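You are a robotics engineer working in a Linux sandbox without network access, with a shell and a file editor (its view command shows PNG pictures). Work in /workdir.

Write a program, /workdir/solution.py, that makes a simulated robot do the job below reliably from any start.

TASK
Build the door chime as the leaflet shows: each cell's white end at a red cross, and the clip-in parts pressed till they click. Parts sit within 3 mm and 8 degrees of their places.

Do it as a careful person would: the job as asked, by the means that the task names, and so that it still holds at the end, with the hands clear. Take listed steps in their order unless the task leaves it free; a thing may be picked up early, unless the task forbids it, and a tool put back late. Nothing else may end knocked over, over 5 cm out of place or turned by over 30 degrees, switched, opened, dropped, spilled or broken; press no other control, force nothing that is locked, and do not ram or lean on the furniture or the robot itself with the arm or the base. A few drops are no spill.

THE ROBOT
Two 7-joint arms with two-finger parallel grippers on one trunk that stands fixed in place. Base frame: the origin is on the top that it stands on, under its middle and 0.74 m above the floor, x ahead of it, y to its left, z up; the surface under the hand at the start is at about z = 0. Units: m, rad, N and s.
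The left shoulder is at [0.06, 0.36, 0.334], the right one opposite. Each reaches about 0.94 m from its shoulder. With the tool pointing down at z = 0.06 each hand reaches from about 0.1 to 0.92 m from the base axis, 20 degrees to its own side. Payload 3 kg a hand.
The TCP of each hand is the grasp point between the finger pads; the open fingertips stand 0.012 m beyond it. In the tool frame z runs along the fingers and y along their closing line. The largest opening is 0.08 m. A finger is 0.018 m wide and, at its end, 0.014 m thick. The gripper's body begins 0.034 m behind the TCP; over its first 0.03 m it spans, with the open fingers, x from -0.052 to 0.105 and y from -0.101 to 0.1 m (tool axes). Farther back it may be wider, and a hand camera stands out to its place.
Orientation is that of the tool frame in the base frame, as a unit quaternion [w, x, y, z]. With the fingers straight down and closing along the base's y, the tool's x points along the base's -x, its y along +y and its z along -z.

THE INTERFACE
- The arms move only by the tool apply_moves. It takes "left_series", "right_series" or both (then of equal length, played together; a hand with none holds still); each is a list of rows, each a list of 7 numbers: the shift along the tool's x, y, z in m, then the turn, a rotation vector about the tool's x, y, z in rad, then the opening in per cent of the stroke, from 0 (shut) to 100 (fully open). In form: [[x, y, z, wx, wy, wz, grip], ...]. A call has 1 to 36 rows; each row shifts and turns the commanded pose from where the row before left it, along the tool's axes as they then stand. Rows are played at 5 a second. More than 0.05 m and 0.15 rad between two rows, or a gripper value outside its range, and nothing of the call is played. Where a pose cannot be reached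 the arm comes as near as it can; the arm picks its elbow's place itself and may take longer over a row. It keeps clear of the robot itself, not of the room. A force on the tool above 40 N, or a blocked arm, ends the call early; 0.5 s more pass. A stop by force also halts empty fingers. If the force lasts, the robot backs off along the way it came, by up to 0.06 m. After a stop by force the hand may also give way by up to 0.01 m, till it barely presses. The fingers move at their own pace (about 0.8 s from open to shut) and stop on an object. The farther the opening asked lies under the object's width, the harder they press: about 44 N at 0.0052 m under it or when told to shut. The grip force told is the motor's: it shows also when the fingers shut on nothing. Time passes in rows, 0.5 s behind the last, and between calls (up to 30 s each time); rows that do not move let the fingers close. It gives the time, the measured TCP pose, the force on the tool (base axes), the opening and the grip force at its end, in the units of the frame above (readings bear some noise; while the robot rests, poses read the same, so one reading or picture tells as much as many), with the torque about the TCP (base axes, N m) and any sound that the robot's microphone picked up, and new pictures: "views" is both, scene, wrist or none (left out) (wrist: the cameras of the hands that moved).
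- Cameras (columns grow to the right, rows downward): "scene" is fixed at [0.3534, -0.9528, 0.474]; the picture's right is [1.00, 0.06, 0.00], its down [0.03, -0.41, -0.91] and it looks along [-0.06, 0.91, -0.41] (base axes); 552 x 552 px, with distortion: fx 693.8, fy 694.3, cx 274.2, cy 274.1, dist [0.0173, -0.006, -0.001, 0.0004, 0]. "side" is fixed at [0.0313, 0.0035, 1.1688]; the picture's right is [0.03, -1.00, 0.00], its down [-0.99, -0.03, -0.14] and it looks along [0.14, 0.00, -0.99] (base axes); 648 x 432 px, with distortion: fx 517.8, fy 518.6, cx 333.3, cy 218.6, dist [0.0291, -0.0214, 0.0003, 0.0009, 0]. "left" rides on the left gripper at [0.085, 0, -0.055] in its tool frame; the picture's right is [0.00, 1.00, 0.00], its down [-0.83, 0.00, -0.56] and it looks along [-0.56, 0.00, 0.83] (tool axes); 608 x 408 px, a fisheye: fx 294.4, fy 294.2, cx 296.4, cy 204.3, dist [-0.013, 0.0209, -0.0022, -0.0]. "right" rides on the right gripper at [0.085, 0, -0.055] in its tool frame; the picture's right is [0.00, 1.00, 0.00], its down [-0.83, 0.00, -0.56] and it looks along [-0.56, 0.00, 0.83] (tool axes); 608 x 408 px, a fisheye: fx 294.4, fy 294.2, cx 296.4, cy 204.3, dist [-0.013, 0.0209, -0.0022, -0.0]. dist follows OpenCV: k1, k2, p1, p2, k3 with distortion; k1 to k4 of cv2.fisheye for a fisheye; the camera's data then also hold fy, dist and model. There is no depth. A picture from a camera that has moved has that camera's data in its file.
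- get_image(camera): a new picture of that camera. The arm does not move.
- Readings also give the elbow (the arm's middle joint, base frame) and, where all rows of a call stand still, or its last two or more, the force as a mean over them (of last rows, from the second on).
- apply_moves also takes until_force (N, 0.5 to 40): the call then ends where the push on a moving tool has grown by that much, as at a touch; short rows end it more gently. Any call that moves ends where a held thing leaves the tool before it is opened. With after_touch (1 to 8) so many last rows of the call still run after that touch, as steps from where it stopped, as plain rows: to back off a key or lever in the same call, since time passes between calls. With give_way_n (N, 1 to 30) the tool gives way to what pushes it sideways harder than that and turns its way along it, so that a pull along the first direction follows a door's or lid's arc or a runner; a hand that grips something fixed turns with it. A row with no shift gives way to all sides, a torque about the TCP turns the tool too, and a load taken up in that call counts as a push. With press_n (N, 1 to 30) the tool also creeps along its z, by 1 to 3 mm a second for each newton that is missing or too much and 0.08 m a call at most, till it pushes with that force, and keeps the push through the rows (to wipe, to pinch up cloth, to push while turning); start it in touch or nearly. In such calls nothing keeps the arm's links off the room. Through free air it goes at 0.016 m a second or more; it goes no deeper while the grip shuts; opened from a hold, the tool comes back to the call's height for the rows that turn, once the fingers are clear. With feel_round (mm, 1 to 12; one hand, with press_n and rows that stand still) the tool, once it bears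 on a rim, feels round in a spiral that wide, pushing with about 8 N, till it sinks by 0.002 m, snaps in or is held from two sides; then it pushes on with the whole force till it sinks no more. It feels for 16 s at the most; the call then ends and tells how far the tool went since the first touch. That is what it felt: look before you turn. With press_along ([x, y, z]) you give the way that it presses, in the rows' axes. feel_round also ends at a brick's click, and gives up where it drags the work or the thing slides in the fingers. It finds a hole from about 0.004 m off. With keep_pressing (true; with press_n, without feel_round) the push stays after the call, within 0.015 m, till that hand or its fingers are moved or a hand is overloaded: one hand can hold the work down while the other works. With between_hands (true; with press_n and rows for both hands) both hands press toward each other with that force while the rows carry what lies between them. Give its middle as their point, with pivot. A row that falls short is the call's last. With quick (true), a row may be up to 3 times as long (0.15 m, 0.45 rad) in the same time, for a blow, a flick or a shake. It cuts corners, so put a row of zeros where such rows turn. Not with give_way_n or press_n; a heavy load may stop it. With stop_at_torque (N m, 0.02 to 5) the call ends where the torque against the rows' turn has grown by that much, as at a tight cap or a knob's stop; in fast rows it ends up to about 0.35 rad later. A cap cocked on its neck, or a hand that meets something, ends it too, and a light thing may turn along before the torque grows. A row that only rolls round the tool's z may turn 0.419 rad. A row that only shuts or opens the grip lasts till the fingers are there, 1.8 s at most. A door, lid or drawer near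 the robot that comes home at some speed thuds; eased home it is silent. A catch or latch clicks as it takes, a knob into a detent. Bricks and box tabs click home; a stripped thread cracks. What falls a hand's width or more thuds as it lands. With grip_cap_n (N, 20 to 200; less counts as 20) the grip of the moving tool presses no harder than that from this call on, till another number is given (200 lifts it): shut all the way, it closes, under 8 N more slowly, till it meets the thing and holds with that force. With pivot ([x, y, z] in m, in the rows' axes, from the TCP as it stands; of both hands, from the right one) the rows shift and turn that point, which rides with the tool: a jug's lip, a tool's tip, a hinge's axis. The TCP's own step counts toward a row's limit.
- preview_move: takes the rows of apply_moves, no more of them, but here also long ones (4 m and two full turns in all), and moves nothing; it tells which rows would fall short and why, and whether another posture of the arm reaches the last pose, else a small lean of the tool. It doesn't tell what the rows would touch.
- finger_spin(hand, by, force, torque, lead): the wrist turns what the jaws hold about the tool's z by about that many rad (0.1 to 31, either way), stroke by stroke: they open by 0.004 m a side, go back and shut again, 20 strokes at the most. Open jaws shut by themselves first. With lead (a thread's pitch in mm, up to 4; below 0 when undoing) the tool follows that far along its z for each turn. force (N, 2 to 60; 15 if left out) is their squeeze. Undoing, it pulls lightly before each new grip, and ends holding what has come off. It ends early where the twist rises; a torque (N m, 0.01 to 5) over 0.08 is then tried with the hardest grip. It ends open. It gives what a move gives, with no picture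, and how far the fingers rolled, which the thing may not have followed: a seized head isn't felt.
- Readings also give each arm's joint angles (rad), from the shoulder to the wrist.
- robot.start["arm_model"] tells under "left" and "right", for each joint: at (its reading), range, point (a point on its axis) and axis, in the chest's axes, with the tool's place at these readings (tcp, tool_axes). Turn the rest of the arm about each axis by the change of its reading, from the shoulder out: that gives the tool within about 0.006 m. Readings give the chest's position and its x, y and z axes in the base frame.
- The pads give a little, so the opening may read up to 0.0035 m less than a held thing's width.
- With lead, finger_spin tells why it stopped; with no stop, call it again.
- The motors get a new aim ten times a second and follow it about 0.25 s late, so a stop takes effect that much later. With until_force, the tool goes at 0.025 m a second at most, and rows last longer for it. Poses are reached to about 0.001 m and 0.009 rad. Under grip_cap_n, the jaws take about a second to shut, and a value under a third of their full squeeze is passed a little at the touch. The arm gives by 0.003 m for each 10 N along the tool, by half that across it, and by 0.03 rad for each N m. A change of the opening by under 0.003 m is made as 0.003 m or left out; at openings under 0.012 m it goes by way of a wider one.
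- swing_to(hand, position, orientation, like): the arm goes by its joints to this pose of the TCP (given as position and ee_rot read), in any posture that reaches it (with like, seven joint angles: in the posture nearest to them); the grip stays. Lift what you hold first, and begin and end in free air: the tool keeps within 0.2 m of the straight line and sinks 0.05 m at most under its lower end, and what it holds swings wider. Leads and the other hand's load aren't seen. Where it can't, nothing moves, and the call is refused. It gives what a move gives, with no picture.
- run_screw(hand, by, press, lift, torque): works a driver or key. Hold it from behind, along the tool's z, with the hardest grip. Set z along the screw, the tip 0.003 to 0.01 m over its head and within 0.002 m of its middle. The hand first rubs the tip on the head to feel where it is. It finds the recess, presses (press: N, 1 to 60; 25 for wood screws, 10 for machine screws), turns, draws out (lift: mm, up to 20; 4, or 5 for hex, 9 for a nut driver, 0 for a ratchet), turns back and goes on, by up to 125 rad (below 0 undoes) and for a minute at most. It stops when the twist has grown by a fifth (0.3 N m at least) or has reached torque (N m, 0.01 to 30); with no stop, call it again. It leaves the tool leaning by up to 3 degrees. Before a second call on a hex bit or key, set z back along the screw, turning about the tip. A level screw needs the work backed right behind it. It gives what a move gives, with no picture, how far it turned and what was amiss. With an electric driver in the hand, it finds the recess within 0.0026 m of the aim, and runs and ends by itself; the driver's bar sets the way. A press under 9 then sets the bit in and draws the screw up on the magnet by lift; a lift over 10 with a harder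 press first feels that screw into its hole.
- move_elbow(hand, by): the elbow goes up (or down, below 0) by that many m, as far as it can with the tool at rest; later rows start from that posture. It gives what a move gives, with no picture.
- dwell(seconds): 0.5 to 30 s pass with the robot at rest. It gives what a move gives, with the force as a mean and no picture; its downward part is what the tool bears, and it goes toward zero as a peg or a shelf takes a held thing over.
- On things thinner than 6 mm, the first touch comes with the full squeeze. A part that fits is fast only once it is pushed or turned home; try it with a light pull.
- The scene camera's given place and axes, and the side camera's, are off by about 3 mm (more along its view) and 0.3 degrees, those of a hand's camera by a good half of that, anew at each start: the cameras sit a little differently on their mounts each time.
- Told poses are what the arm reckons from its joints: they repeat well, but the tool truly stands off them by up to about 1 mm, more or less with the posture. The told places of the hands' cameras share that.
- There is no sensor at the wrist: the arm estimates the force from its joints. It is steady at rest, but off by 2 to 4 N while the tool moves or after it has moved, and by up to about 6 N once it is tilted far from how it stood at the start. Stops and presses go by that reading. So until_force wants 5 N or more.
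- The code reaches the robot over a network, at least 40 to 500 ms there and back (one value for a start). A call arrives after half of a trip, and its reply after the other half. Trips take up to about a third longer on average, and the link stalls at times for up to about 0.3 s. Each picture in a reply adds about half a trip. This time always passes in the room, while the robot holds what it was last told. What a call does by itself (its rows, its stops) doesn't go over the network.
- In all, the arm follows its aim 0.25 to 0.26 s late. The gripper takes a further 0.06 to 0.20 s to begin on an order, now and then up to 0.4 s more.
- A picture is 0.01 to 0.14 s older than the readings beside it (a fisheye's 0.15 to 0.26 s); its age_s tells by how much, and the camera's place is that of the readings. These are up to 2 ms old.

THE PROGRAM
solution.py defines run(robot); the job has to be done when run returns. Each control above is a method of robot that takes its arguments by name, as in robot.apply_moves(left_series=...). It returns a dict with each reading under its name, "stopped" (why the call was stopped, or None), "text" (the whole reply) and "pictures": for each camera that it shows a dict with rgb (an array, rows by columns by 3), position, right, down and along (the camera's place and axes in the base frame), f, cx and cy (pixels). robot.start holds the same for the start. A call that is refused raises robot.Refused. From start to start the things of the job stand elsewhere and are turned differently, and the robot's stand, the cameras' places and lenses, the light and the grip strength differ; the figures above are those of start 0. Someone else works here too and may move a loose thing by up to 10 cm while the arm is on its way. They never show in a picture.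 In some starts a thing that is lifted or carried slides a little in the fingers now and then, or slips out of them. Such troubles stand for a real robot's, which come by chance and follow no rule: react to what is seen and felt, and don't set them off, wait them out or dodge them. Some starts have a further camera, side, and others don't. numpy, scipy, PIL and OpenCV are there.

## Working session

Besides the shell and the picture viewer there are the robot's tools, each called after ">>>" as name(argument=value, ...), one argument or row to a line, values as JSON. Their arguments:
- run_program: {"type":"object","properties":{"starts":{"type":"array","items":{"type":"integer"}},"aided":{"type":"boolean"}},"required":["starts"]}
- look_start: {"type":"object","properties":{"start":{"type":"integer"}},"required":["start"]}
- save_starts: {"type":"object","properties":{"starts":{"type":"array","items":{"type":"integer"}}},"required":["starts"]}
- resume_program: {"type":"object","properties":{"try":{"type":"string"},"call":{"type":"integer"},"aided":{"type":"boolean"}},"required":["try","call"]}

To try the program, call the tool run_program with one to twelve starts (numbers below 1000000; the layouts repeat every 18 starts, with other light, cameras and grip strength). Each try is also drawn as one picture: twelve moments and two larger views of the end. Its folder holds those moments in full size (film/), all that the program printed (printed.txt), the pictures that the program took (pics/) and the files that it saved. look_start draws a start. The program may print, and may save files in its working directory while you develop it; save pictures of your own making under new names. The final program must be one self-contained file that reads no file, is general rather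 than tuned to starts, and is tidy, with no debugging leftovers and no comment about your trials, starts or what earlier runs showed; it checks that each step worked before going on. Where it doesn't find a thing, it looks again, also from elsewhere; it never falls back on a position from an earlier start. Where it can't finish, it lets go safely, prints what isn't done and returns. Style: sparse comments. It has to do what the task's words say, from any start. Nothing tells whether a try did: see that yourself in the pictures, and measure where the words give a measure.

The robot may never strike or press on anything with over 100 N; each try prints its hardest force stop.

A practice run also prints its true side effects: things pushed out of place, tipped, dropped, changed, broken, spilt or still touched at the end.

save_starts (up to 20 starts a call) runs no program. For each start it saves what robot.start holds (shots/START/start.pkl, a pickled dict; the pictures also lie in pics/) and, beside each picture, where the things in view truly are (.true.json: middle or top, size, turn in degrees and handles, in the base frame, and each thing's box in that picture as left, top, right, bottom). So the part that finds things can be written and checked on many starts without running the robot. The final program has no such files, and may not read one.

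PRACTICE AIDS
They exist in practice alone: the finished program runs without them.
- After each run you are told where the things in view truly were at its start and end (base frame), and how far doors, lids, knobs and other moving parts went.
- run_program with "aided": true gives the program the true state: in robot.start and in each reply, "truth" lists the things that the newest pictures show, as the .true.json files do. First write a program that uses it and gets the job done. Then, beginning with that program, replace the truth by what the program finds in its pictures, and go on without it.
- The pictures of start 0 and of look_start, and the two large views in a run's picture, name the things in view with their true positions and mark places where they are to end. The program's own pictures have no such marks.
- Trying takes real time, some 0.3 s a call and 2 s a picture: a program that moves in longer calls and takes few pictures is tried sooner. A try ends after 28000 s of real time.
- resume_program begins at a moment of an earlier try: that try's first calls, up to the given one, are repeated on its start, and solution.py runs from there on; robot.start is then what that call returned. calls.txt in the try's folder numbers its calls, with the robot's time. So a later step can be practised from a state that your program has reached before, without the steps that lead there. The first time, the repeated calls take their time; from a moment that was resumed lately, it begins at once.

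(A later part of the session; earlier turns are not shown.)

```bash
cd /workdir && cat src/a_geom.py src/b_models.py src/d_arm.py src/e_room.py
```

```text
"""Builds the door chime: finds each part with the hand cameras, stands it up and presses it into its place."""
import collections
import contextlib
import functools
import itertools

import cv2
import numpy as np
from scipy.spatial.transform import Rotation

MM = 0.001
DEG = np.pi / 180
EX, EY, EZ = np.eye(3)


# ---------------------------------------------------------------- geometry

def rot(vector):
    return Rotation.from_rotvec(vector).as_matrix()


def frame(place=(0, 0, 0), axes=None):
    pose = np.eye(4)
    pose[:3, 3] = place
    if axes is not None:
        pose[:3, :3] = axes
    return pose


def inverse(pose):
    return frame(-pose[:3, :3].T @ pose[:3, 3], pose[:3, :3].T)


def apply(pose, points):
    return np.asarray(points) @ pose[:3, :3].T + pose[:3, 3]


def shifted(pose, by):
    return frame(by) @ pose


def nudged(pose, step):
    """The pose after a shift (step[:3]) and a turn about its own origin (step[3:]), both in outer axes."""
    return frame(pose[:3, 3] + step[:3], rot(step[3:]) @ pose[:3, :3])


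def step_between(start, end):
    turn = Rotation.from_matrix(end[:3, :3] @ start[:3, :3].T).as_rotvec()
    return np.r_[end[:3, 3] - start[:3, 3], turn]


def gap(start, end):
    step = step_between(start, end)
    return np.linalg.norm(step[:3]), np.linalg.norm(step[3:])


def yawed(yaw, axes=np.eye(3)):
    return rot(yaw * EZ) @ axes


def unit(vectors):
    return vectors / (np.linalg.norm(vectors, axis=-1, keepdims=True) + 1e-12)


class Prism:
    """A convex outline drawn out along one axis; sizes in mm. The outline's axes follow that axis cyclically."""

    def __init__(self, outline, axis, span, paint, traced=True, solid=True):
        outline = np.array(outline, float)
        count = len(outline)
        ends = [np.roll(np.c_[np.full(count, end), outline], axis, 1) for end in span]
        self.corners = np.vstack(ends) * MM
        this, after = np.arange(count), (np.arange(count) + 1) % count
        self.edges = self.corners[np.r_[np.c_[this, after], np.c_[this, after] + count, np.c_[this, this + count]]]
        along = np.eye(3)[axis]
        normals = np.vstack([unit(np.cross(self.corners[after] - self.corners[this], along)), along, along])
        on_plane = self.corners[np.r_[this, 0, count]]
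        normals *= np.sign(np.sum(normals * (on_plane - self.corners.mean(0)), 1))[:, None]
        self.planes = np.c_[normals, np.sum(normals * on_plane, 1)]
        self.paint, self.traced, self.solid = paint, traced, solid


def block(x, y, z, paint, **options):
    return Prism([(x[0], y[0]), (x[1], y[0]), (x[1], y[1]), (x[0], y[1])], 2, z, paint, **options)


def rod(axis, middle, radius, span, paint, sides=20, **options):
    angles = (np.arange(sides) + 0.5) * 2 * np.pi / sides
    outline = np.c_[np.cos(angles), np.sin(angles)] * radius * 2 / (1 + np.cos(np.pi / sides)) + middle
    return Prism(outline, axis, span, paint, **options)


def about(half, middle=0.0):
    return middle - half, middle + half


class Shape:
    """A rigid thing made of prisms, whose edges are cut off by the bevel (mm)."""

    def __init__(self, prisms, bevel=0.0):
        self.prisms, self.bevel = prisms, bevel * MM
        sizes = [len(prism.planes) for prism in prisms]
        self.first, self.owner = np.cumsum([0] + sizes[:-1]), np.repeat(np.arange(len(prisms)), sizes)
        self.planes = np.vstack([prism.planes for prism in prisms])
        self.paint = np.repeat([PAINTS.index(prism.paint) for prism in prisms], sizes)
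        self.corners = np.vstack([prism.corners for prism in prisms])
        self.bounds = np.array([(prism.corners.min(0), prism.corners.max(0)) for prism in prisms if prism.solid])
        self.middle = (self.corners.min(0) + self.corners.max(0)) / 2
        self.radius = np.linalg.norm(self.corners - self.middle, axis=1).max()

    def edge_points(self, spacing):
        """Points on the traced edges, and the edges' directions there."""
        edges = np.vstack([prism.edges for prism in self.prisms if prism.traced])
        runs = edges[:, 1] - edges[:, 0]
        counts = np.round(np.linalg.norm(runs, axis=1) / spacing + 0.2).astype(int)
        which = np.repeat(np.arange(len(edges)), counts)
        share = (np.arange(len(which)) - np.repeat(np.cumsum(counts) - counts, counts) + 0.5) / counts[which]
        return edges[which, 0] + runs[which] * share[:, None], unit(runs[which])

    def cast(self, origin, rays):
        """How far each ray goes till it meets the shape, and the face that it meets."""
        depth, face = np.full(len(rays), np.inf), np.zeros(len(rays), int)
        near = np.flatnonzero(np.linalg.norm(np.cross(rays, self.middle - origin), axis=1) < self.radius)
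        for chunk in np.array_split(near, len(near) // 2000 + 1):
            slope = rays[chunk] @ self.planes[:, :3].T + 1e-12
            reach = (self.planes[:, 3] - self.planes[:, :3] @ origin) / slope
            entering = np.where(slope < 0, reach, -np.inf)
            enter = np.maximum.reduceat(entering, self.first, axis=1)
            leave = np.minimum.reduceat(np.where(slope > 0, reach, np.inf), self.first, axis=1)
            enter = np.where((enter < leave) & (enter > 0), enter, np.inf)
            depth[chunk] = enter.min(1)
            face[chunk] = np.where(self.owner == enter.argmin(1)[:, None], entering, -np.inf).argmax(1)
        return depth, face


# ---------------------------------------------------------------- the kit and the hand (sizes in mm)

# Each paint as seen on a top face and on a side face, with the picture balanced on the table's wood.
COLOURS = {
    "unknown": ((128, 128, 128), (128, 128, 128)), "wood": ((170, 130, 80), (95, 68, 34)),
    "mat": ((45, 85, 65), (28, 50, 35)), "white": ((225, 215, 192), (135, 116, 90)),
    "grey": ((86, 88, 90), (42, 32, 25)), "black": ((34, 31, 32), (27, 18, 7)),
    "red": ((188, 58, 24), (102, 26, 3)), "green": ((37, 123, 54), (21, 62, 11)),
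    "yellow": ((218, 167, 18), (146, 104, 3)), "blue": ((27, 83, 163), (24, 45, 82)),
    "copper": ((185, 84, 17), (118, 48, 3)), "brass": ((200, 150, 25), (120, 75, 12)),
    "steel": ((175, 165, 160), (108, 78, 34)),
}
PAINTS = list(COLOURS)
UNKNOWN, WOOD, MAT, WHITE, GREY = range(5)
SHADES = np.array(list(COLOURS.values()), float)
CAMERA = frame((0.085, 0, -0.055), rot(-34.3 * DEG * EY) @ rot(90 * DEG * EZ))
FINGERTIP = 12.3 * MM
PLATE_TOP = 7 * MM
RACK_FLOOR, TRAY_FLOOR = 6 * MM, 4 * MM


def pocket(u, v, half_u, half_v, rim=6.0, lined=True):
    prisms = []
    for side in (1, -1):
        profile = [(0, 0), (2.6, 0), (2.6, rim), (1.5, rim), (0, rim - 1.5)]
        prisms.append(Prism([(v + side * (half_v + out), z) for out, z in profile], 0, about(half_u + 2.6, u), "white"))
        prisms.append(Prism([(z, u + side * (half_u + out)) for out, z in profile], 1, about(half_v + 2.6, v), "white"))
    return prisms + lined * [block(about(half_u, u), about(half_v, v), (0, rim - 1.5), "grey", solid=False)]


def plate_shape():
    arc = [(112 + 8 * np.cos(angle), 84 + 8 * np.sin(angle)) for angle in np.radians([0, 30, 60, 90])]
    half = arc + [(-x, y) for x, y in arc[::-1]]
    prisms = [Prism(half + [(-x, -y) for x, y in half], 2, (-3, 0), "white"),
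              block(about(142), about(107), (-7, -5), "mat", traced=False, solid=False),
              block(about(7, 83), about(4.6), (0, 27), "white"), block(about(4, 83), about(2.5), (27, 36), "white")]
    for u, v, half_u, half_v in [(-79, 0, 12, 30), (-27, 0, 12, 30), (19, 0, 7, 24), (0, 77, 31, 10), (0, -77, 42, 10)]:
        prisms += pocket(u, v, half_u + 0.3, half_v + 0.3)
    for side in (1, -1):
        prisms += pocket(side * 46.9, 50, 8.3, 9.3) + pocket(side * 55.2, -50, 8.3, 9.3) + pocket(83, side * 21, 25.5, 13.3, 9.0, False)
        prisms += [block(about(3, side * u), about(5, v), (0, 18), "white") for u, v in ((89, 50), (104, -50))]
        prisms += [block(about(0.5, 83 + end), about(5, side * 21), (8, 18), "steel", traced=False) for end in (26.4, -26.4)]
        for u, half_u, half_v, paint in ((15, 6.9, 1.8, "red"), (15, 1.8, 6.9, "red"), (-15, 6, 1.8, "black")):
            prisms.append(block(about(half_u, 83 + side * u), about(half_v, side * 21), (0, 0.05), paint, solid=False))
    return Shape(prisms)


def hand_shape(opening):
    """The hand with some margin, as it hides things from its own camera."""
    half = opening / 2 / MM
    prisms = [block(about(27), about(104), (-110, -32), "unknown")]
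    for side in (1, -1):
        prisms.append(block(about(10.5), (side * (half - 1), side * (half + 15)), (-6.5, 14), "unknown"))
        shank = [(side * (half + y), z) for y, z in ((2, -5), (16, 2), (29, -24), (29, -34), (8, -34))]
        prisms.append(Prism(shank, 0, about(12), "unknown"))
    return Shape(prisms)


class Kind:
    """A sort of part. Its origin is the middle of its underside as it sits in the chime.

    body: the half sizes of the box in which the fingers take it; rests: the axes that may point up, the likeliest
    first; seat_grip: the closing axis and the height of the grasp point for putting it in; let_go: how far above
    its seat it is released; foot: a second box by which it can be taken."""

    def __init__(self, name, prisms, paint, body, rests, seat_grip, bevel=0.0, reversible=True, clips=True, let_go=0.0, foot=None):
        self.name, self.shape, self.paint, self.clips = name, Shape(prisms, bevel), PAINTS.index(paint), clips
        self.body = np.array(body) * MM
        self.centre = self.body[2] * EZ
        self.rests, self.seat_axis, self.seat_height = rests, seat_grip[0], seat_grip[1] * MM
        self.let_go = let_go * MM
        self.top = max(high[2] for low, high in self.shape.bounds if low[1] < 14 * MM and high[1] > -14 * MM)
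        self.twins = [np.eye(4)] + reversible * [frame(axes=yawed(np.pi))]
        self.foot = foot and Kind(name, prisms, paint, foot, rests, seat_grip)

    def resting(self, up, yaw, place, floor=0.0):
        """Its pose with that axis up and its centre over the place."""
        along = EX if abs(up[0]) < 0.5 else EY
        axes = yawed(yaw, np.array([along, np.cross(up, along), up]))
        height = floor + self.centre @ up - (self.shape.corners @ up).min()
        return frame(np.r_[place[:2], height] - axes @ self.centre, axes)


def resonator(name, half):
    prisms = [block(about(half), about(10), (0, 34), "grey"), rod(1, (22, 0), 7.5, about(10.05), "black", solid=False)]
    return Kind(name, prisms, "grey", (half, 10, 17), (EY, EZ, EX, -EZ), (1, 26), 0.85)


def tone_bar(name, half, paint):
    return Kind(name, [block(about(half), about(1.5), (0, 26), paint)], paint, (half, 1.5, 13), (EY,), (1, 30), clips=False, let_go=6)


COIL = Kind("coil", [block(about(12), about(30), (0, 6.6), "black"), rod(1, (20, 0), 11.4, about(22), "copper"),
                     block(about(11.8), (22, 26), (6.6, 32.5), "black"), block(about(11.8), (-26, -22), (6.6, 32.5), "black"),
                     rod(1, (20, 0), 2.3, about(42), "steel", 8, traced=False)],
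            "copper", (12, 26, 16.25), (EX, EZ, -EZ), (0, 24), foot=(12, 30, 3.3))
TERMINAL = Kind("terminal block", [block(about(7), about(24), (0, 20), "green")]
                + [rod(2, (0, y), 3.7, (20, 22), "steel", 10, traced=False) for y in (-15, 0, 15)],
                "green", (7, 24, 11), (EX, EZ, -EZ, EY), (0, 20.5), 0.5)
CELL = Kind("cell", [rod(0, (0, 13), 13, (-24.6, 11.5), "blue", 24), rod(0, (0, 13), 13, (11.5, 24.3), "white", 24)],
            "blue", (25, 13, 13), (EZ, EX, -EX), (0, 32), 0.5, reversible=False, clips=False)
STRAP = Kind("strap", [block(about(9), (side * 2.8, side * 32), (0, 12), "yellow") for side in (1, -1)]
             + [block((side * 4.3, side * 9), about(2.8), (0, 12), "yellow") for side in (1, -1)],
             "yellow", (9, 32, 6), (EZ, EX, EY), (0, 14.5), 0.4)
MOUNT = Kind("bar mount", [block(about(8), about(9), (0, 11), "red")]
             + [Prism([(side * y, z) for y, z in ((1.75, 11), (9, 11), (9, 23), (3.75, 23), (1.75, 21))], 0, about(8), "red")
                for side in (1, -1)],
             "red", (8, 9, 11.5), (EX, EZ, EY, -EZ), (0, 21))
SHORT_RESONATOR, LONG_RESONATOR = resonator("short resonator", 31), resonator("long resonator", 42)
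SHORT_BAR, LONG_BAR = tone_bar("short tone bar", 85, "steel"), tone_bar("long tone bar", 100, "brass")
BARS = (SHORT_BAR, LONG_BAR)
PLATE = plate_shape()
LEAFLET = Shape([Prism([(0, 0), (193, 0), (145, 265)], 0, about(210), "unknown")])

# The leaflet's steps in order: the part, its place on the plate and its turn there.
STEPS = [(kind, frame(np.array(place) * MM, yawed(turn))) for kind, place, turn in [
    (COIL, (-79, 0, 0), 0), (COIL, (-27, 0, 0), 0), (TERMINAL, (19, 0, 0), 0),
    (CELL, (83, 21, 0), 0), (CELL, (83, -21, 0), np.pi), (STRAP, (83, 0, 27), 0),
    (LONG_RESONATOR, (0, -77, 0), 0), (SHORT_RESONATOR, (0, 77, 0), 0),
    (MOUNT, (55.2, -50, 0), 0), (MOUNT, (-55.2, -50, 0), 0), (MOUNT, (46.9, 50, 0), 0), (MOUNT, (-46.9, 50, 0), 0),
    (LONG_BAR, (0, -50, 11), 0), (SHORT_BAR, (0, 50, 11), 0)]]
KIT = collections.Counter(kind for kind, _ in STEPS)


# ---------------------------------------------------------------- the arms' kinematics

LINKS = [frame((length, -np.sin(twist) * offset, np.cos(twist) * offset), rot(twist * EX)) for length, offset, twist in zip(
    (0, 0, 0, 0.0825, -0.0825, 0, 0.088), (0.334, 0, 0.316, 0, 0.384, 0, 0), np.array([0, -1, 1, 1, -1, 1, 1]) * np.pi / 2)]
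FLANGE = frame((0, 0, 0.207), rot(np.pi * EZ))
ZERO = np.array([0, 0, 0, 0, 0, np.pi, 0])
STRETCHED, FOLDED = -0.65, -2.84  # The elbow's limit, and the tightest bend at which a swing may end.
DOWN = np.diag([-1.0, 1.0, -1.0])


def spun(angles):
    """Turns about z, as poses."""
    poses = np.zeros(np.shape(angles) + (4, 4)) + np.eye(4)
    poses[..., 0, 0] = poses[..., 1, 1] = np.cos(angles)
    poses[..., 1, 0], poses[..., 0, 1] = np.sin(angles), -np.sin(angles)
    return poses


def twist(angles):
    """Above 0 where the elbow is swung far out or the wrist is turned over."""
    return (np.abs(angles[..., [1, 2, 4]]) - (1.5, 1.6, 1.8)).max(-1)


class Chain:
    """One arm's joints. Angles are those of the link table; readings() gives them as the robot counts them."""

    def __init__(self, side, model):
        mirror = 1 if side == "right" else -1
        self.base = frame((0.06, -0.36 * mirror, 0))
        self.signs = np.array([mirror, 1, mirror, -1, mirror, -1, mirror])
        self.low, self.high = np.sort(self.angles(np.transpose(model["range"])), 0)
        self.high[3] = STRETCHED

    def angles(self, readings):
        return ZERO + self.signs * np.asarray(readings)

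    def readings(self, angles):
        return ((angles - ZERO) * self.signs).tolist()

    def links(self, angles):
        """The poses of the seven links and of the tool."""
        pose, poses, turns = self.base, [], spun(angles)
        for joint, link in enumerate(LINKS):
            pose = pose @ link @ turns[..., joint, :, :]
            poses.append(pose)
        return np.stack(poses + [pose @ FLANGE], -3)

    def outward(self, place):
        return unit((place - self.base[:3, 3]) * [1, 1, 0])

    def slack(self, angles):
        return np.minimum(angles - self.low, self.high - angles).min(-1)

    def postures(self, tool, count=72):
        """All postures that reach a pose of the tool, sampled over the last joint."""
        q7 = np.tile(np.linspace(self.low[6], self.high[6], count), 2)
        wrist = inverse(self.base) @ tool @ inverse(FLANGE) @ spun(-q7) @ inverse(LINKS[6])
        back = np.einsum("nij,ni->nj", wrist[:, :3, :3], LINKS[0][:3, 3] - wrist[:, :3, 3])
        upper, fore = np.hypot(0.316, 0.0825), np.hypot(0.384, 0.0825)
        with np.errstate(invalid="ignore"):
            inner = np.arccos((upper ** 2 + fore ** 2 - np.sum(back ** 2, 1)) / (2 * upper * fore))
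            q4 = inner - np.pi - np.arctan2(0.0825, 0.316) - np.arctan2(0.0825, 0.384)
            forearm = LINKS[2] @ LINKS[3] @ spun(q4) @ LINKS[4]
            shoulder = -np.einsum("nij,ni->nj", forearm[:, :3, :3], forearm[:, :3, 3])
            q6 = np.arctan2(back[:, 0], back[:, 1]) + np.repeat([1, -1], count) * np.arccos(shoulder[:, 2] / np.hypot(*back.T[:2]))
        q6 = (q6 - self.low[5]) % (2 * np.pi) + self.low[5]
        seen = np.einsum("nij,nj->ni", (LINKS[5] @ spun(q6))[:, :3, :3], back) * shoulder[:, :1]
        q5 = -np.arctan2(seen[:, 1], seen[:, 0])
        rest = LINKS[3] @ spun(q4) @ LINKS[4] @ spun(q5) @ LINKS[5] @ spun(q6)
        axes = wrist[:, :3, :3] @ rest[:, :3, :3].transpose(0, 2, 1)
        angles = np.vstack([np.c_[np.arctan2(way * axes[:, 1, 2], way * axes[:, 0, 2]), way * np.arccos(np.clip(axes[:, 2, 2], -1, 1)),
                                  np.arctan2(way * axes[:, 2, 1], -way * axes[:, 2, 0]), q4, q5, q6, q7] for way in (1, -1)])
        return angles[self.slack(angles) > 0]

    def follow(self, angles, tool):
        """The nearest postures that reach a pose close by."""
        for _ in range(3):
            poses = self.links(angles)
            here, axes = poses[:, 7], poses[:, :7, :3, 2]
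            slopes = np.concatenate([np.cross(axes, here[:, None, :3, 3] - poses[:, :7, :3, 3]), axes], 2)
            miss = np.c_[tool[:3, 3] - here[:, :3, 3], 0.5 * np.cross(here[:, :3, :3], tool[None, :3, :3], axis=1).sum(2)]
            pull = np.linalg.solve(slopes.transpose(0, 2, 1) @ slopes + 1e-4 * np.eye(6), miss[..., None])
            angles = angles + (slopes @ pull)[..., 0]
        return angles


# ---------------------------------------------------------------- keeping clear of things

class Boxes:
    """Oriented boxes: their centres, their axes (as rows) and their half sizes."""

    def __init__(self, centres, axes, halves):
        self.centres, self.axes, self.halves = centres, axes, halves

    @staticmethod
    def around(bounds, pose=np.eye(4), margin=0.0):
        bounds = np.array(bounds, float).reshape(-1, 2, 3)
        return Boxes(apply(pose, bounds.mean(1)), np.tile(pose[:3, :3].T, (len(bounds), 1, 1)), np.ptp(bounds, axis=1) / 2 + margin)

    def __add__(self, other):
        return Boxes(np.r_[self.centres, other.centres], np.r_[self.axes, other.axes], np.r_[self.halves, other.halves])

    def __getitem__(self, which):
        return Boxes(self.centres[which], self.axes[which], self.halves[which])

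    def carried(self, poses):
        """The boxes at each of the poses, one set after the other."""
        turns = poses[:, :3, :3].transpose(0, 2, 1)
        return Boxes((self.centres @ turns + poses[:, None, :3, 3]).reshape(-1, 3),
                     (self.axes @ turns[:, None]).reshape(-1, 3, 3), np.tile(self.halves, (len(poses), 1)))

    def distances(self, points):
        local = points @ self.axes.reshape(-1, 3).T - np.einsum("mij,mj->mi", self.axes, self.centres).ravel()
        return np.linalg.norm(np.maximum(np.abs(local).reshape(len(points), -1, 3) - self.halves, 0), axis=-1)

    def lowest(self, up=EZ):
        return self.centres @ up - np.sum(np.abs(self.axes @ up) * self.halves, 1)

    def gaps(self, other):
        """For each box, a lower bound on its distance from the other boxes, up to 4 cm."""
        gaps = np.full(len(self.centres), 0.04)
        near = other.distances(self.centres) - np.linalg.norm(self.halves, axis=1)[:, None] < 0.04
        mine, theirs = np.nonzero(near)
        a, b = self[mine], other[theirs]
        axes = np.concatenate([a.axes, b.axes, unit(np.cross(a.axes[:, :, None], b.axes[:, None]) + 1e-6).reshape(-1, 9, 3)], 1)
        reach = sum(np.abs(axes @ boxes.axes.transpose(0, 2, 1)) @ boxes.halves[..., None] for boxes in (a, b))
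        np.minimum.at(gaps, mine, (np.abs(axes @ (b.centres - a.centres)[..., None]) - reach).max(1)[:, 0])
        return gaps


@functools.lru_cache(64)
def hand_boxes(opening):
    half = opening / 2 / MM
    bounds = [((-30, -104, -105), (30, 104, -34)), ((-52, -18, -82), (0, 18, -44)),
              ((0, -20, -88), (75, 20, -55)), ((70, -22, -85), (99, 22, -49))]
    for side in (1, -1):
        for width, inner, outer, back, tip in ((9, 0, 14.2, 4, 12.3), (9.5, 0, 17, -3, 4), (11, 0, 22, -13, -3), (12, 3, 29, -34, -13)):
            bounds.append(((-width, side * (half + inner), back), (width, side * (half + outer), tip)))
    return Boxes.around(np.array(bounds) * MM)


# The arm as spheres: link (from the shoulder out), place on that link, radius.
SPHERES = np.array([
    (0, 0, -80, 0, 62), (0, 0, -30, 0, 62), (0, 0, 0, -120, 62), (0, 0, 0, -170, 62),
    (1, 0, 0, 30, 62), (1, 0, 0, 80, 62), (1, 0, -120, 0, 62), (1, 0, -170, 0, 62),
    (2, 0, 0, -60, 55), (2, 0, 0, -100, 62), (2, 80, 60, 0, 57), (2, 80, 20, 0, 57),
    (3, 0, 0, 20, 57), (3, 0, 0, 60, 57), (3, -80, 95, 0, 62), (3, -80, 60, 0, 57),
    (4, 0, 0, -220, 62), (4, 0, 50, -180, 52), (4, 0, 80, -130, 38), (4, 0, 88, -70, 38), (4, 0, 35, 0, 58), (4, 0, 75, 0, 58),
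    (5, 0, 0, 0, 60), (5, 85, 30, 0, 52), (5, 85, -10, 0, 52), (6, 0, 0, 75, 48), (6, 42, 42, 80, 28), (6, 42, -42, 80, 28)])
SPHERE_LINKS, RADII = SPHERES[:, 0], SPHERES[:, 4] * MM


def column(place, radius, height):
    spoke = Boxes.around([((-radius, -0.414 * radius, 0), (radius, 0.414 * radius, height))])
    return spoke.carried(np.array([frame(place, yawed(yaw)) for yaw in np.radians([0, 45, 90, 135])]))


TRUNK = Boxes.around([((-0.15, -0.028, 0.084), (0.066, 0.028, 0.1)), ((-0.025, -0.025, 0), (0.025, 0.025, 1.2))]
                     + [((-0.1, y - 0.095, 0), (0.075, y + 0.095, 0.06)) for y in (0.36, -0.36)])
TRUNK = sum([column((0.06, y, 0), *size) for y in (0.36, -0.36) for size in ((0.078, 0.06), (0.066, 0.14))], TRUNK + column((0, 0, 0), 0.047, 0.07))


def spheres(links):
    links = links[:, SPHERE_LINKS]
    return np.einsum("nsij,sj->nsi", links[..., :3, :3], SPHERES[:, 1:4] * MM) + links[..., :3, 3]


def way_out(pose):
    """The way in which a tool gets into the open: up, or away from an arm's base where it is close to one."""
    away = min((pose[:3, 3] - (0.06, y, pose[2, 3]) for y in (0.36, -0.36)), key=np.linalg.norm)
    return unit(unit(away) + 0.4 * EZ) if np.linalg.norm(away) < 0.23 and pose[2, 3] < 0.25 else EZ


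class Room:
    """What one arm has to keep clear of: small things in detail and in bulk, large things, and the other arm.

    A plan keeps more in hand than the move needs: slack at the joints' ends, and spare room round the links."""

    def __init__(self, chain, detail, bulk, large, other_links, planning):
        self.chain, self.other = chain, spheres(other_links[None])[0]
        self.slack, self.spare = (0.07, 0.01) if planning else (0.035, 0.006)
        large = large + TRUNK + hand_boxes(0.08)[:4].carried(other_links[None, 7])
        large = Boxes(large.centres, large.axes, large.halves + 5 * MM)
        self.detail, self.bulk = detail + large, bulk + large

    def tool_gaps(self, tools, boxes):
        boxes = boxes.carried(tools)
        return np.minimum(boxes.gaps(self.detail), boxes.lowest()).reshape(len(tools), -1).min(1)

    def arm_gaps(self, angles, hand):
        """For each posture, the spare room between the links and things, and between the arm and the robot itself."""
        links = self.chain.links(angles)
        centres, count = spheres(links), len(angles)
        outer, inner = SPHERE_LINKS >= 2, SPHERE_LINKS <= 1
        moving = centres[:, outer]
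        things = np.minimum(self.bulk.distances(moving.reshape(-1, 3)).min(1).reshape(count, -1), moving[..., 2]) - RADII[outer]
        other = np.linalg.norm(centres[:, 4:, None] - self.other, axis=-1) - RADII[4:, None] - RADII - 0.01
        own = np.linalg.norm(centres[:, -10:, None] - centres[:, None, inner], axis=-1) - RADII[-10:, None] - RADII[inner]
        around = np.concatenate([centres[:, inner], np.broadcast_to(self.other, centres.shape)], 1)
        local = (around - links[:, None, 7, :3, 3]) @ links[:, 7, :3, :3]
        tool = hand.distances(local.reshape(-1, 3)).min(1).reshape(count, -1) - np.r_[RADII[inner], RADII]
        robot = np.min([gaps.reshape(count, -1).min(1) for gaps in (other, own, tool)], 0)
        return np.c_[things.min(1), robot] - self.spare
```

```bash
cd /workdir && cat src/f_move.py src/g_grips.py src/i_plan.py
```

```text
# ---------------------------------------------------------------- moving an arm

BERTH = 0.028
HOME = np.array([0, -0.45, 0, -2.35, 0, 1.9, 0])


class Trouble(Exception):
    """A step did not go as planned."""


def line(start, end, step=0.015, turn=0.07, extra_roll=0.0, bulge=(0, 0, 0), ease=False):
    """Poses from start (left out) to end; the roll about the tool's z may go the long way round."""
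    *_, z, w = Rotation.from_matrix(start[:3, :3].T @ end[:3, :3]).as_quat(canonical=True)
    roll = 2 * np.arctan2(z, w) + extra_roll
    lean = Rotation.from_matrix(start[:3, :3].T @ end[:3, :3] @ rot(-roll * EZ)).as_rotvec()
    shift = end[:3, 3] - start[:3, 3]
    length = max((np.linalg.norm(shift) + 4 * np.linalg.norm(bulge)) / step, np.hypot(np.linalg.norm(lean), roll) / turn)
    count = int(length * (1.6 if ease else 1)) + 1
    shares = np.arange(1, count + 1) / count
    if ease:
        shares = (1 - np.cos(np.pi * shares)) / 2
    poses = np.tile(np.eye(4), (count, 1, 1))
    poses[:, :3, :3] = start[:3, :3] @ rot(np.outer(shares, lean)) @ rot(np.outer(shares, roll * EZ))
    poses[:, :3, 3] = start[:3, 3] + np.outer(shares, shift) + np.outer(4 * shares * (1 - shares), bulge)
    return poses


def trace(room, starts, poses, hand, jump=0.3):
    """Follows the poses from each posture, as the robot's controller does; tells how many poses each one gets through."""
    chain, angles, path = room.chain, starts, []
    for pose in poses:
        angles = chain.follow(angles, pose)
        path.append(angles)
    path = np.stack(path, 1)
    slack = np.minimum(room.slack, chain.slack(starts) - 0.01)[:, None]
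    least = np.minimum(0, room.arm_gaps(starts, hand) - MM)[:, None].repeat(len(poses), 1)
    fine = (chain.slack(path) > slack) & (np.abs(np.diff(path, axis=1, prepend=starts[:, None])).max(2) < jump)
    fine = np.logical_and.accumulate(fine, 1)
    if fine.any():
        fine[fine] = np.all(room.arm_gaps(path[fine], hand) > least[fine], 1)
    return path, np.logical_and.accumulate(fine, 1).sum(1)


def way_clear(room, start, way, length, boxes):
    """Poses along that way, as far as the boxes touch nothing and end no more hemmed in than they began."""
    poses = line(start, shifted(start, length * way))
    first, *gaps = room.tool_gaps(np.concatenate([start[None], poses]), boxes)
    gaps = np.array(gaps[:np.argmin(np.r_[gaps, -1] > min(0, first - MM))])
    return poses[:np.max(np.flatnonzero(gaps > min(0.025, first - MM)), initial=-1) + 1]


def way_into_open(chain, pose, elbow):
    """The direction and the length of a move after which the arm can swing."""
    if way_out(pose)[2] == 1 and elbow < FOLDED + 0.04:
        return unit(chain.outward(pose[:3, 3]) + EZ), 0.13
    return way_out(pose), 0.09


def entries(room, goal, rise, hand, near=HOME, easy=False, every=3):
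    """Postures in the open from which the arm can go to the rise above the goal, and straight down to it.

    easy: only such as are neither twisted nor close to the robot itself, and only if there are several."""
    chain = room.chain
    angles = chain.postures(goal)
    usual = np.abs(angles[:, 4]) < 1.8
    if angles[usual, 3].min(initial=0) < chain.low[3] + 0.05:  # Among these postures the arm would drift to its elbow's stop.
        angles = angles[~usual]
    angles = angles[(chain.slack(angles) > room.slack + 0.04) & ~(easy & (twist(angles) > 0))]
    if not len(angles) or (easy and hand.carried(goal[None]).gaps(TRUNK).min() < BERTH + 5 * MM):
        return []
    hover = shifted(goal, rise * EZ)
    upward = line(goal, hover)
    if room.tool_gaps(upward, hand).min() <= 0:
        return []
    poses = np.concatenate([upward, way_clear(room, hover, *way_into_open(chain, hover, angles[:, 3].min()), hand)])
    gaps = room.arm_gaps(angles, hand)
    costs = (np.abs(angles - near) + np.abs(angles - HOME) * [1, 0, 2, 0, 1, 0, 0.3]).sum(1)
    costs -= 8 * np.minimum(chain.slack(angles), 0.3) + 80 * np.minimum(gaps, (0.04, 0.06)).sum(1)
    roomy = np.all(gaps > (6 * MM, BERTH), 1) & (twist(angles) <= 0)
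    for chosen in [roomy, ~roomy & (gaps.min(1) > 0)][:2 - easy]:
        starts = angles[chosen][np.argsort(costs[chosen])[::every]]
        if len(starts):
            paths, counts = trace(room, starts, poses, hand, 0.15)
            enough = max(len(upward), counts.max() - 2)
            ends = [path[count - 1] for path, count in zip(paths, counts) if count >= enough]
            ends = [end for end in ends if end[3] > FOLDED and not (easy and twist(end) > 0)]
            if len(ends) > easy:
                return ends
    return []


def joint_route(room, start, goals, hand, load, random, direct=True):
    """Postures to swing through, found by growing trees from both ends."""
    chain, goals = room.chain, goals[::len(goals) // 6 + 1]
    ends = np.array([start, goals[0]])
    gaps = np.r_[room.tool_gaps(chain.links(ends)[:, 7], load).min(), room.arm_gaps(ends, hand).min(0)]
    margin, *least = np.min([(0.03, 0.01, BERTH + 0.01), 0.8 * gaps, gaps - 2 * MM], 0)

    def free(first, second):
        path = np.linspace(first, second, int(np.abs(second - first).max() / 0.05) + 2)
        return np.all(room.arm_gaps(path, hand) > least) and room.tool_gaps(chain.links(path)[:, 7], load).min() > margin

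    for goal in goals[:3 * direct]:
        if free(start, goal):
            return [goal]
    trees = [[[start]], [[goal] for goal in goals]]
    for attempt in range(1000):
        side = attempt % 2
        branch = trees[side][int(random.random() ** 2 * len(trees[side]))]
        aim = np.where(random.random(7) < 0.5, HOME, trees[1 - side][0][0]) + random.normal(0, 0.4, 7)
        share = random.uniform(0, 0.7, 7) * (1 if attempt < 60 else random.uniform(0.1, 1))
        via = np.clip(branch[-1] + share * (aim - branch[-1]), chain.low + 0.1, chain.high - 0.1)
        via[3] = max(via[3], FOLDED)
        if not free(branch[-1], via):
            continue
        trees[side].append(branch + [via])
        for other in sorted(trees[1 - side], key=lambda other: np.abs(other[-1] - via).max())[:2]:
            if free(via, other[-1]):
                route = branch + [via] + other[::-1]
                return (route[::-1] if side else route)[1:]
    return None


class Arm:
    """One arm: its readings, its camera, and moves that keep clear of a room."""

    def __init__(self, robot, side):
        self.robot, self.side = robot, side
        self.chain = Chain(side, robot.start["arm_model"][side])
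        self.mount = CAMERA
        self.parking = np.array([0.9 if side == "left" else -0.9, -0.45, 0, -2.2, 0, 1.75, 0])
        self.opening, self.held, self.clicked = 0.08, None, False
        self.random = np.random.default_rng(0)
        self.take(robot.start)

    def take(self, reply):
        def reading(name):
            return np.array(reply[f"{self.side}_{name}"], float)
        self.pose = frame(reading("position"), Rotation.from_quat(np.roll(reading("ee_rot"), -1)).as_matrix())
        self.angles, self.width = self.chain.angles(reading("joint angles")), float(reading("width"))
        heard = str(reply.get("heard"))
        self.clicked = (self.clicked or "snap" in heard or "click" in heard) and "pop" not in heard
        return reply

    def parked(self):
        return gap(self.pose, self.chain.links(self.parking)[7])[0] < 0.03

    def strain(self, places):
        return np.abs(np.linalg.norm(places[..., :2] - self.chain.base[:2, 3], axis=-1) - 0.43)

    def boxes(self):
        """The hand, and the hand with what it holds."""
        hand = hand_boxes(max(self.width, self.opening))
        return hand, hand + Boxes.around(self.held.kind.shape.bounds, self.held.in_hand) if self.held else hand

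    def series(self, poses):
        """The rows that take the tool through the poses."""
        grip = float(np.clip(self.opening / 0.08, 0, 1)) * 100
        steps = [step_between(np.eye(4), inverse(last) @ pose) for last, pose in zip([self.pose, *poses], poses)]
        return [[*step.round(6).tolist(), grip] for step in steps]

    def play(self, poses, look=False, **options):
        """Takes the tool through the poses, and stops where the robot stops it; look: with a picture at the end."""
        rows = self.series(list(poses) + look * [poses[-1]])
        for first in range(0, len(rows), 36):
            views = "wrist" if look and first + 36 >= len(rows) else "none"
            try:
                reply = self.take(self.robot.apply_moves(**{f"{self.side}_series": rows[first:first + 36]}, views=views, **options))
            except self.robot.Refused as refusal:
                raise Trouble(f"the {self.side} arm cannot make that move: {refusal}") from None
            if reply["stopped"]:
                break
        return reply

    def glide(self, poses, look=False, **options):
        reply = self.play(poses, look, **options)
        if reply["stopped"]:
            raise Trouble(f"the {self.side} arm stopped: {reply['stopped']}")
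        return self.view(reply) if look else None

    def view(self, reply):
        return View(reply["pictures"][self.side], self.pose, self.width, self.mount)

    def rise(self, height, opening=None, look=False):
        """Goes straight up, after the fingers have gone to that opening."""
        poses = list(line(self.pose, shifted(self.pose, height * EZ), 0.03, ease=True))
        if opening is not None:
            self.opening, poses = opening, [self.pose] + poses
        return self.glide(poses, look)

    def leave(self, opening):
        """Opens the fingers and draws them back along themselves."""
        self.opening = opening
        self.glide([self.pose, *line(self.pose, self.pose @ frame(-0.09 * EZ), 0.03, ease=True)])

    def draw_back(self):
        """Goes up and then toward the shoulder, away from whatever stands at the back of the table."""
        high = shifted(self.pose, max(0.36 - self.pose[2, 3], 0) * EZ)
        inward = (self.chain.base[:3, 3] - high[:3, 3]) * [1, 1, 0]
        back = shifted(high, inward * np.clip((0.46 - high[0, 3]) / inward[0], 0, 1))
        self.glide([*line(self.pose, high, 0.03), *line(high, back, 0.04)])

    def swing(self, angles, stride=0.9):
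        for posture in np.linspace(self.angles, angles, int(np.abs(angles - self.angles).max() / stride) + 2)[1:]:
            tool = self.chain.links(posture)[7]
            try:
                reply = self.take(self.robot.swing_to(
                    hand=self.side, position=tool[:3, 3].tolist(), like=self.chain.readings(posture),
                    orientation=np.roll(Rotation.from_matrix(tool[:3, :3]).as_quat(), 1).tolist()))
            except self.robot.Refused as refusal:
                note('   refused', self.side, self.angles.round(2).tolist(), posture.round(2).tolist(), refusal)
                return stride > 0.3 and self.swing(angles, stride / 2)
            if reply["stopped"]:
                raise Trouble(f"the {self.side} arm stopped: {reply['stopped']}")
        return True

    def preview(self, poses):
        """What the robot itself says about going through the poses."""
        try:
            return self.robot.preview_move(**{f"{self.side}_series": self.series(poses)})["text"]
        except self.robot.Refused as refusal:
            return str(refusal)

    def straight_way(self, room, hover, goal):
        """Poses that lead to the hover without a change of posture, and leave the way down to the goal open."""
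        hand, load = self.boxes()
        margin = min(0.015, 0.8 * room.tool_gaps(np.array([self.pose, hover]), load).min())
        outward = self.chain.outward((self.pose[:3, 3] + hover[:3, 3]) / 2)
        for step, up, out in ((0.045, 0, 0), (0.02, 0, 0), (0.045, 0.04, 0), (0.045, 0.1, 0.04), (0.045, 0.05, 0.12)):
            for extra_roll in (0, 2 * np.pi, -2 * np.pi):
                poses = line(self.pose, hover, step, 3.1 * step, extra_roll, up * EZ + out * outward, ease=True)
                if len(poses) > 68 or room.tool_gaps(poses, load).min() <= margin:
                    continue
                whole = np.concatenate([poses, line(hover, goal)])
                (path,), (count,) = trace(room, self.angles[None], whole, hand)
                if count < len(whole) or (twist(path).max() > 0.2 and gap(self.pose, hover)[0] > 0.11):
                    continue
                poses = poses if self.held and len(poses) < 36 else poses[::-2][::-1]
                near_base = min(way_out(pose)[2] for pose in whole) < 1 or room.arm_gaps(path, hand)[:, 1].min() < BERTH
                if not near_base or "fall short" not in self.preview([*poses, goal]):
                    return poses
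                note('   preview', self.preview([*poses, goal]))
        return None

    def back_off(self, room, way, length):
        """Goes that way as far as there is room, up to the length."""
        hand, load = self.boxes()
        poses = way_clear(room, self.pose, way, length, load)
        count = trace(room, self.angles[None], poses, hand)[1][0] if len(poses) > 1 else 0
        if count > 1:
            self.glide(line(self.pose, poses[count - 1], 0.03, ease=True))

    def swing_clear(self, room, goals):
        """Gets the tool into the open and swings to one of the postures; where the robot refuses that, by another route."""
        for level in (0.19, 0.3, 0.4, 0.4) if goals else ():
            way, length = way_into_open(self.chain, self.pose, self.angles[3])
            if way[2] < 1:
                self.back_off(room, way, length)
            self.back_off(room, EZ, np.clip(level - self.pose[2, 3], 0, 0.15))
            route = joint_route(room, self.angles, goals, *self.boxes(), self.random, direct=level < 0.4)
            if route and all(self.swing(posture) for posture in route):
                return
        raise Trouble(f"no way for the {self.side} arm")

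    def travel(self, room, goal, rise=0.0):
        """Goes to a pose the rise above the goal, in a posture from which the goal can be reached; gives the view there."""
        hover = shifted(goal, rise * EZ)
        for attempt in range(4):
            way = None if attempt else self.straight_way(room, hover, goal)
            if way is None:
                postures = entries(room, goal, rise, self.boxes()[0], self.angles, every=1)
                self.swing_clear(room, postures[attempt * len(postures) // 4:])
                way = self.straight_way(room, hover, goal)
            if way is not None:
                view = self.glide(way, look=True, quick=True)
                if np.dot(gap(self.pose, hover), (1, 0.2)) < 0.012:
                    return view
        raise Trouble(f"no way for the {self.side} arm")

    def lower(self, goal, force=7.0, slowly=0.0):
        """Goes over the goal and down to it, the last stretch slowly, unless it meets something."""
        height = self.pose[2, 3] - goal[2, 3]
        over, low = (shifted(goal, min(rest, height) * EZ) for rest in (max(height - 0.01, slowly), slowly))
        stretches = [(self.pose, over, 0.005), (over, low, 0.005), (low, goal, 0.0017)]
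        poses = [pose for start, end, step in stretches if max(gap(start, end)) > 1e-5 for pose in line(start, end, step, 0.03)]
        reply = self.play(poses or [goal], until_force=force)
        if self.held and "left the tool" in str(reply["stopped"]):
            raise Trouble(f"the {self.held.kind.name} has slipped out of the fingers")


# ---------------------------------------------------------------- ways to hold a part

AXES = [sign * axis for axis in np.eye(3) for sign in (1, -1)]
PAD = np.stack(np.meshgrid(np.linspace(-8, 8, 7), 0, np.linspace(-4, 11.5, 11)), -1).reshape(-1, 3) * MM
SKEWS = sorted(itertools.product((0, 20, -20, -28, 35, -35, 44, 52), (0, 15, -15, 30, -30, 37, -37), (0, 9, -9, 18, -18)),
               key=lambda skew: np.abs(skew) @ (0.3, 1, 2.5))


def squared(kind, pose, across):
    """What becomes of the tool's pose in a part's frame when the pads shut and turn the part square to themselves."""
    squaring = Rotation.align_vectors([across], [pose[:3, 1]])[0].as_matrix()
    offset = squaring @ (pose[:3, 3] - kind.centre)
    return frame(kind.centre + offset - across * (offset @ across), squaring @ pose[:3, :3])


def span(kind, across, axes):
    """The opening at which pads that stand askew to a part first meet it."""
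    x, y, z = np.abs(across @ axes)
    return 2 * kind.body @ np.abs(across) / y + 0.018 * x + 0.008 * z


class Grip:
    """A pose of the tool in a part's frame, the part's axis between the pads, its width there, and how far to open for it."""

    def __init__(self, kind, pose, across, opening):
        self.pose, self.across, self.shut = pose, across, squared(kind, pose, across)
        self.width, self.span, self.opening = 2 * kind.body @ np.abs(across), span(kind, across, pose[:3, :3]), min(opening, 0.08)


def up_axis(pose):
    return max(AXES, key=lambda axis: pose[2, :3] @ axis)


def tool_axes(closing, back):
    return np.c_[np.cross(back, closing), closing, -back]


def best_hold(kind, across, axes, ups, play):
    """The grip with these tool axes that has the most pad on the part and keeps the hand off the table under each up axis."""
    half, slant, width = kind.body @ np.abs(across), across @ axes[:, 1], span(kind, across, axes)
    steps = np.stack(np.meshgrid(np.arange(-14, 15, 1.5), 0, np.arange(-30, 5)), -1).reshape(-1, 3) * MM @ axes.T
    steps -= np.outer((steps + 0.008 * axes[:, 2]) @ across / slant, axes[:, 1])
    hand = hand_boxes(min(width + play, 0.08))
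    for up in ups:
        steps = steps[(kind.centre + steps) @ up + hand.lowest(axes.T @ up).min() > (kind.shape.corners @ up).min() + 1.8 * MM]
    pads = steps[:, None] + PAD @ axes.T
    faces = np.array([pads + ((side * half - pads @ across) / slant)[..., None] * axes[:, 1] for side in (1, -1)])
    overlap = np.all(np.abs(faces) <= kind.body + 1e-6, (0, 3)).mean(1)
    own = Boxes.around(kind.shape.bounds)
    for index in np.argsort(4 * np.linalg.norm(steps, axis=1) - overlap):
        if overlap[index] < 0.2 or width > 0.074:
            break
        pose = frame(kind.centre + steps[index], axes)
        if hand_boxes(width + 6 * MM).carried(pose[None]).gaps(own).min() > 1.4 * MM:
            return Grip(kind, pose, across, width + play)
    return None


@functools.cache
def turning_grips(kind, up, new_up):
    """Grips that pick a part up with one axis up and put it down with another; the tool leans between the two."""
    up, new_up = np.array(up), np.array(new_up)
    grips = [best_hold(kind, across, tool_axes(across, np.cos(lean) * up + np.sin(lean) * new_up), (up, new_up), 0.012)
             for lean in np.radians([35, 55, 45]) for across in AXES if abs(up @ new_up) + abs(across @ up) + abs(across @ new_up) < 0.5]
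    grips = [grip for grip in grips if grip]
    return turning_grips(kind.foot, tuple(up), tuple(new_up)) if kind.foot and not grips else grips


@functools.cache
def shifting_grips(kind, up, skew):
    """Grips that only move a part; skew: the tool's lean, and how far it is turned and tipped against the part's sides."""
    up, (lean, turn, tip) = np.array(up), np.radians(skew)
    grips = [best_hold(kind, across, rot(turn * up) @ rot(tip * np.cross(across, up)) @ rot(lean * across) @ tool_axes(across, up), (up,), 0.009)
             for across in AXES if abs(across @ up) < 0.5]
    return [grip for grip in grips if grip]


def table_grips(kind, up, new_up):
    if up @ new_up < 0.5:
        return turning_grips(kind, tuple(up), tuple(new_up))
    return (grip for skew in SKEWS for grip in shifting_grips(kind, tuple(up), skew))


@functools.cache
def turns_needed(kind, up, limit=2):
    """How many quarter turns stand a part up; 9 if there is no way."""
    if up[2] > 0.5:
        return 0
    if limit == 0 or not any(rest @ twin[:3, :3] @ up > 0.5 for rest in kind.rests for twin in kind.twins):
        return 9
    return min([1 + turns_needed(kind, tuple(axis), limit - 1) for axis in AXES if turning_grips(kind, up, tuple(axis))] + [9])


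def edge_grips(kind, pose):
    """Grips on the long edges of a bar that lies flat, near one end; the fingertips go well past it, or down to the table."""
    for opening, aside, across in itertools.product((0.04, 0.033), (0.062, 0.073, kind.body[0] - 0.009), (EZ, -EZ)):
        tips = frame(kind.centre, tool_axes(across, EY)) @ frame(aside * EX)
        depth = np.clip((pose @ tips)[2, 3] + 0.8 * MM, 2.3 * MM, 6 * MM)
        yield Grip(kind, tips @ frame((depth - FINGERTIP) * EZ), across, opening)


@functools.cache
def seat_grips(kind):
    """Grips from straight above for putting a part in. A bar is taken so that the camera sees its near end."""
    across, width = np.eye(3)[kind.seat_axis], 2 * kind.body[kind.seat_axis]
    asides = (0, 3 * MM, -3 * MM) if kind is MOUNT else (kind.body[0] - 0.075,) if kind in BARS else (0,)
    return [Grip(kind, frame(kind.seat_height * EZ, tool_axes(sign * across, EZ)) @ frame(aside * EX), sign * across, width + 0.012)
            for aside in asides for sign in (1, -1)]


# ---------------------------------------------------------------- planning a part's way to its place

RISE = 0.05
YAWS = np.arange(0, 360, 30) * DEG


class Move:
    """One pick and one put: the arm, its grip, and the part's pose afterwards (seat: that pose on the plate)."""

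    def __init__(self, arm, grip, pose, seat=None):
        self.arm, self.grip, self.pose, self.seat = arm, grip, pose, seat


class Planner:
    """Finds moves for a part. shunned: (arm, tool pose) pairs that are not to be used; easy: in easy postures only."""

    def __init__(self, bench, part, shunned=(), easy=False):
        self.bench, self.part, self.kind, self.shunned, self.easy = bench, part, part.kind, shunned, easy
        self.rooms = {arm: bench.room(arm, part, planning=True) for arm in bench.arms}
        self.reached, self.planned, self.last_moves = {}, {}, []
        self.spots = bench.spots(self.rooms[bench.arms[0]], part.centre)

    def reaches(self, arm, tool, opening, margin=1.5 * MM, easy=True):
        room, hand = self.rooms[arm], hand_boxes(opening)
        key = (arm.side, tool.round(4).tobytes(), opening)
        if hand.carried(tool[None]).gaps(room.detail).min() < margin:
            return False
        if any(arm is other and np.dot(gap(tool, pose), (1, 0.05)) < 0.01 for other, pose in self.shunned):
            return False
        if key not in self.reached:
            self.reached[key] = (len(self.reached) < (400 if self.easy else 1500) and len(entries(room, tool, RISE, hand, easy=easy and self.easy)) > 0
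                                 and (way_out(tool)[2] == 1 or self.bench.allows(arm, tool)))
        return self.reached[key]

    def grasps(self, arm, pose, grip):
        """Whether the arm gets at the part in that pose, with nothing else between the fingers."""
        tool = pose @ grip.pose
        return (hand_boxes(grip.span + MM).carried(tool[None]).gaps(self.rooms[arm].detail).min() > 0
                and self.reaches(arm, tool, grip.opening))

    def seatings(self, place):
        """The ways to hold the part in its seat; where the hand has no room for that, it goes in a little tipped."""
        plate = self.bench.plate
        for tips in ((0,), (6, -6, 9, -9)):
            moves = [Move(arm, grip, plate @ seat, seat) for tip in tips for grip in seat_grips(self.kind)
                     for arm in self.bench.arms_for(plate[:3, 3])
                     for seat in [place @ twin @ frame(axes=rot(tip * DEG * EX)) for twin in self.kind.twins]
                     if self.reaches(arm, shifted(plate @ seat @ grip.pose, self.kind.let_go * EZ), grip.width + 4 * MM, 0.5 * MM, False)]
            if moves:
                break
        return moves

    def first_move(self, pose, spare):
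        """spare: how many moves may come before the seating."""
        key = (pose.round(4).tobytes(), spare)
        if key not in self.planned:
            upright = pose[2, 2] > (0.8 if self.kind in BARS else 0.95)
            last = (move for move in self.last_moves if upright and self.grasps(move.arm, pose, move.grip))
            ups = sorted((up for up in AXES if turns_needed(self.kind, tuple(up)) < spare),
                         key=lambda up: (turns_needed(self.kind, tuple(up)), self.kind.body @ np.abs(up)))
            staged = (move for up in ups for move in self.stagings(pose, up) if self.first_move(move.pose, spare - 1))
            self.planned[key] = next(itertools.chain(last, staged), None)
        return self.planned[key]

    def stagings(self, pose, new_up):
        """Moves to a free spot on the table that leave the part with that axis up."""
        picks = ((arm, grip) for grip in table_grips(self.kind, up_axis(pose), new_up) for arm in self.bench.arms_for(pose[:3, 3])
                 if self.grasps(arm, pose, grip))
        for arm, grip in itertools.islice(picks, 3):
            for target in self.puts(arm, pose @ grip.pose, grip.shut, grip.opening, new_up):
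                yield Move(arm, grip, target)

    def puts(self, arm, tool, hold, opening, up):
        """Poses on the table at which the arm can put the part down; hold: the tool's pose in the part's frame."""
        for spot in sorted(self.spots, key=lambda spot: arm.strain(spot) > 0.25):
            for target in sorted([self.kind.resting(up, yaw, spot) for yaw in YAWS], key=lambda target: gap(tool, target @ hold)[1]):
                if self.reaches(arm, target @ hold, opening, 8 * MM):
                    yield target

    def toward(self, place):
        """The first of the fewest moves that stand the part up and bring it to that place on the plate, or None."""
        self.last_moves = self.seatings(place)
        least = turns_needed(self.kind, tuple(up_axis(self.part.pose)))
        spares = range(least, min(least + 3, 5)) if self.last_moves else ()
        return next(filter(None, (self.first_move(self.part.pose, spare) for spare in spares)), None)

    def aside(self):
        """A move that only takes the part out of the way, or None."""
        return next(self.stagings(self.part.pose, up_axis(self.part.pose)), None)
```

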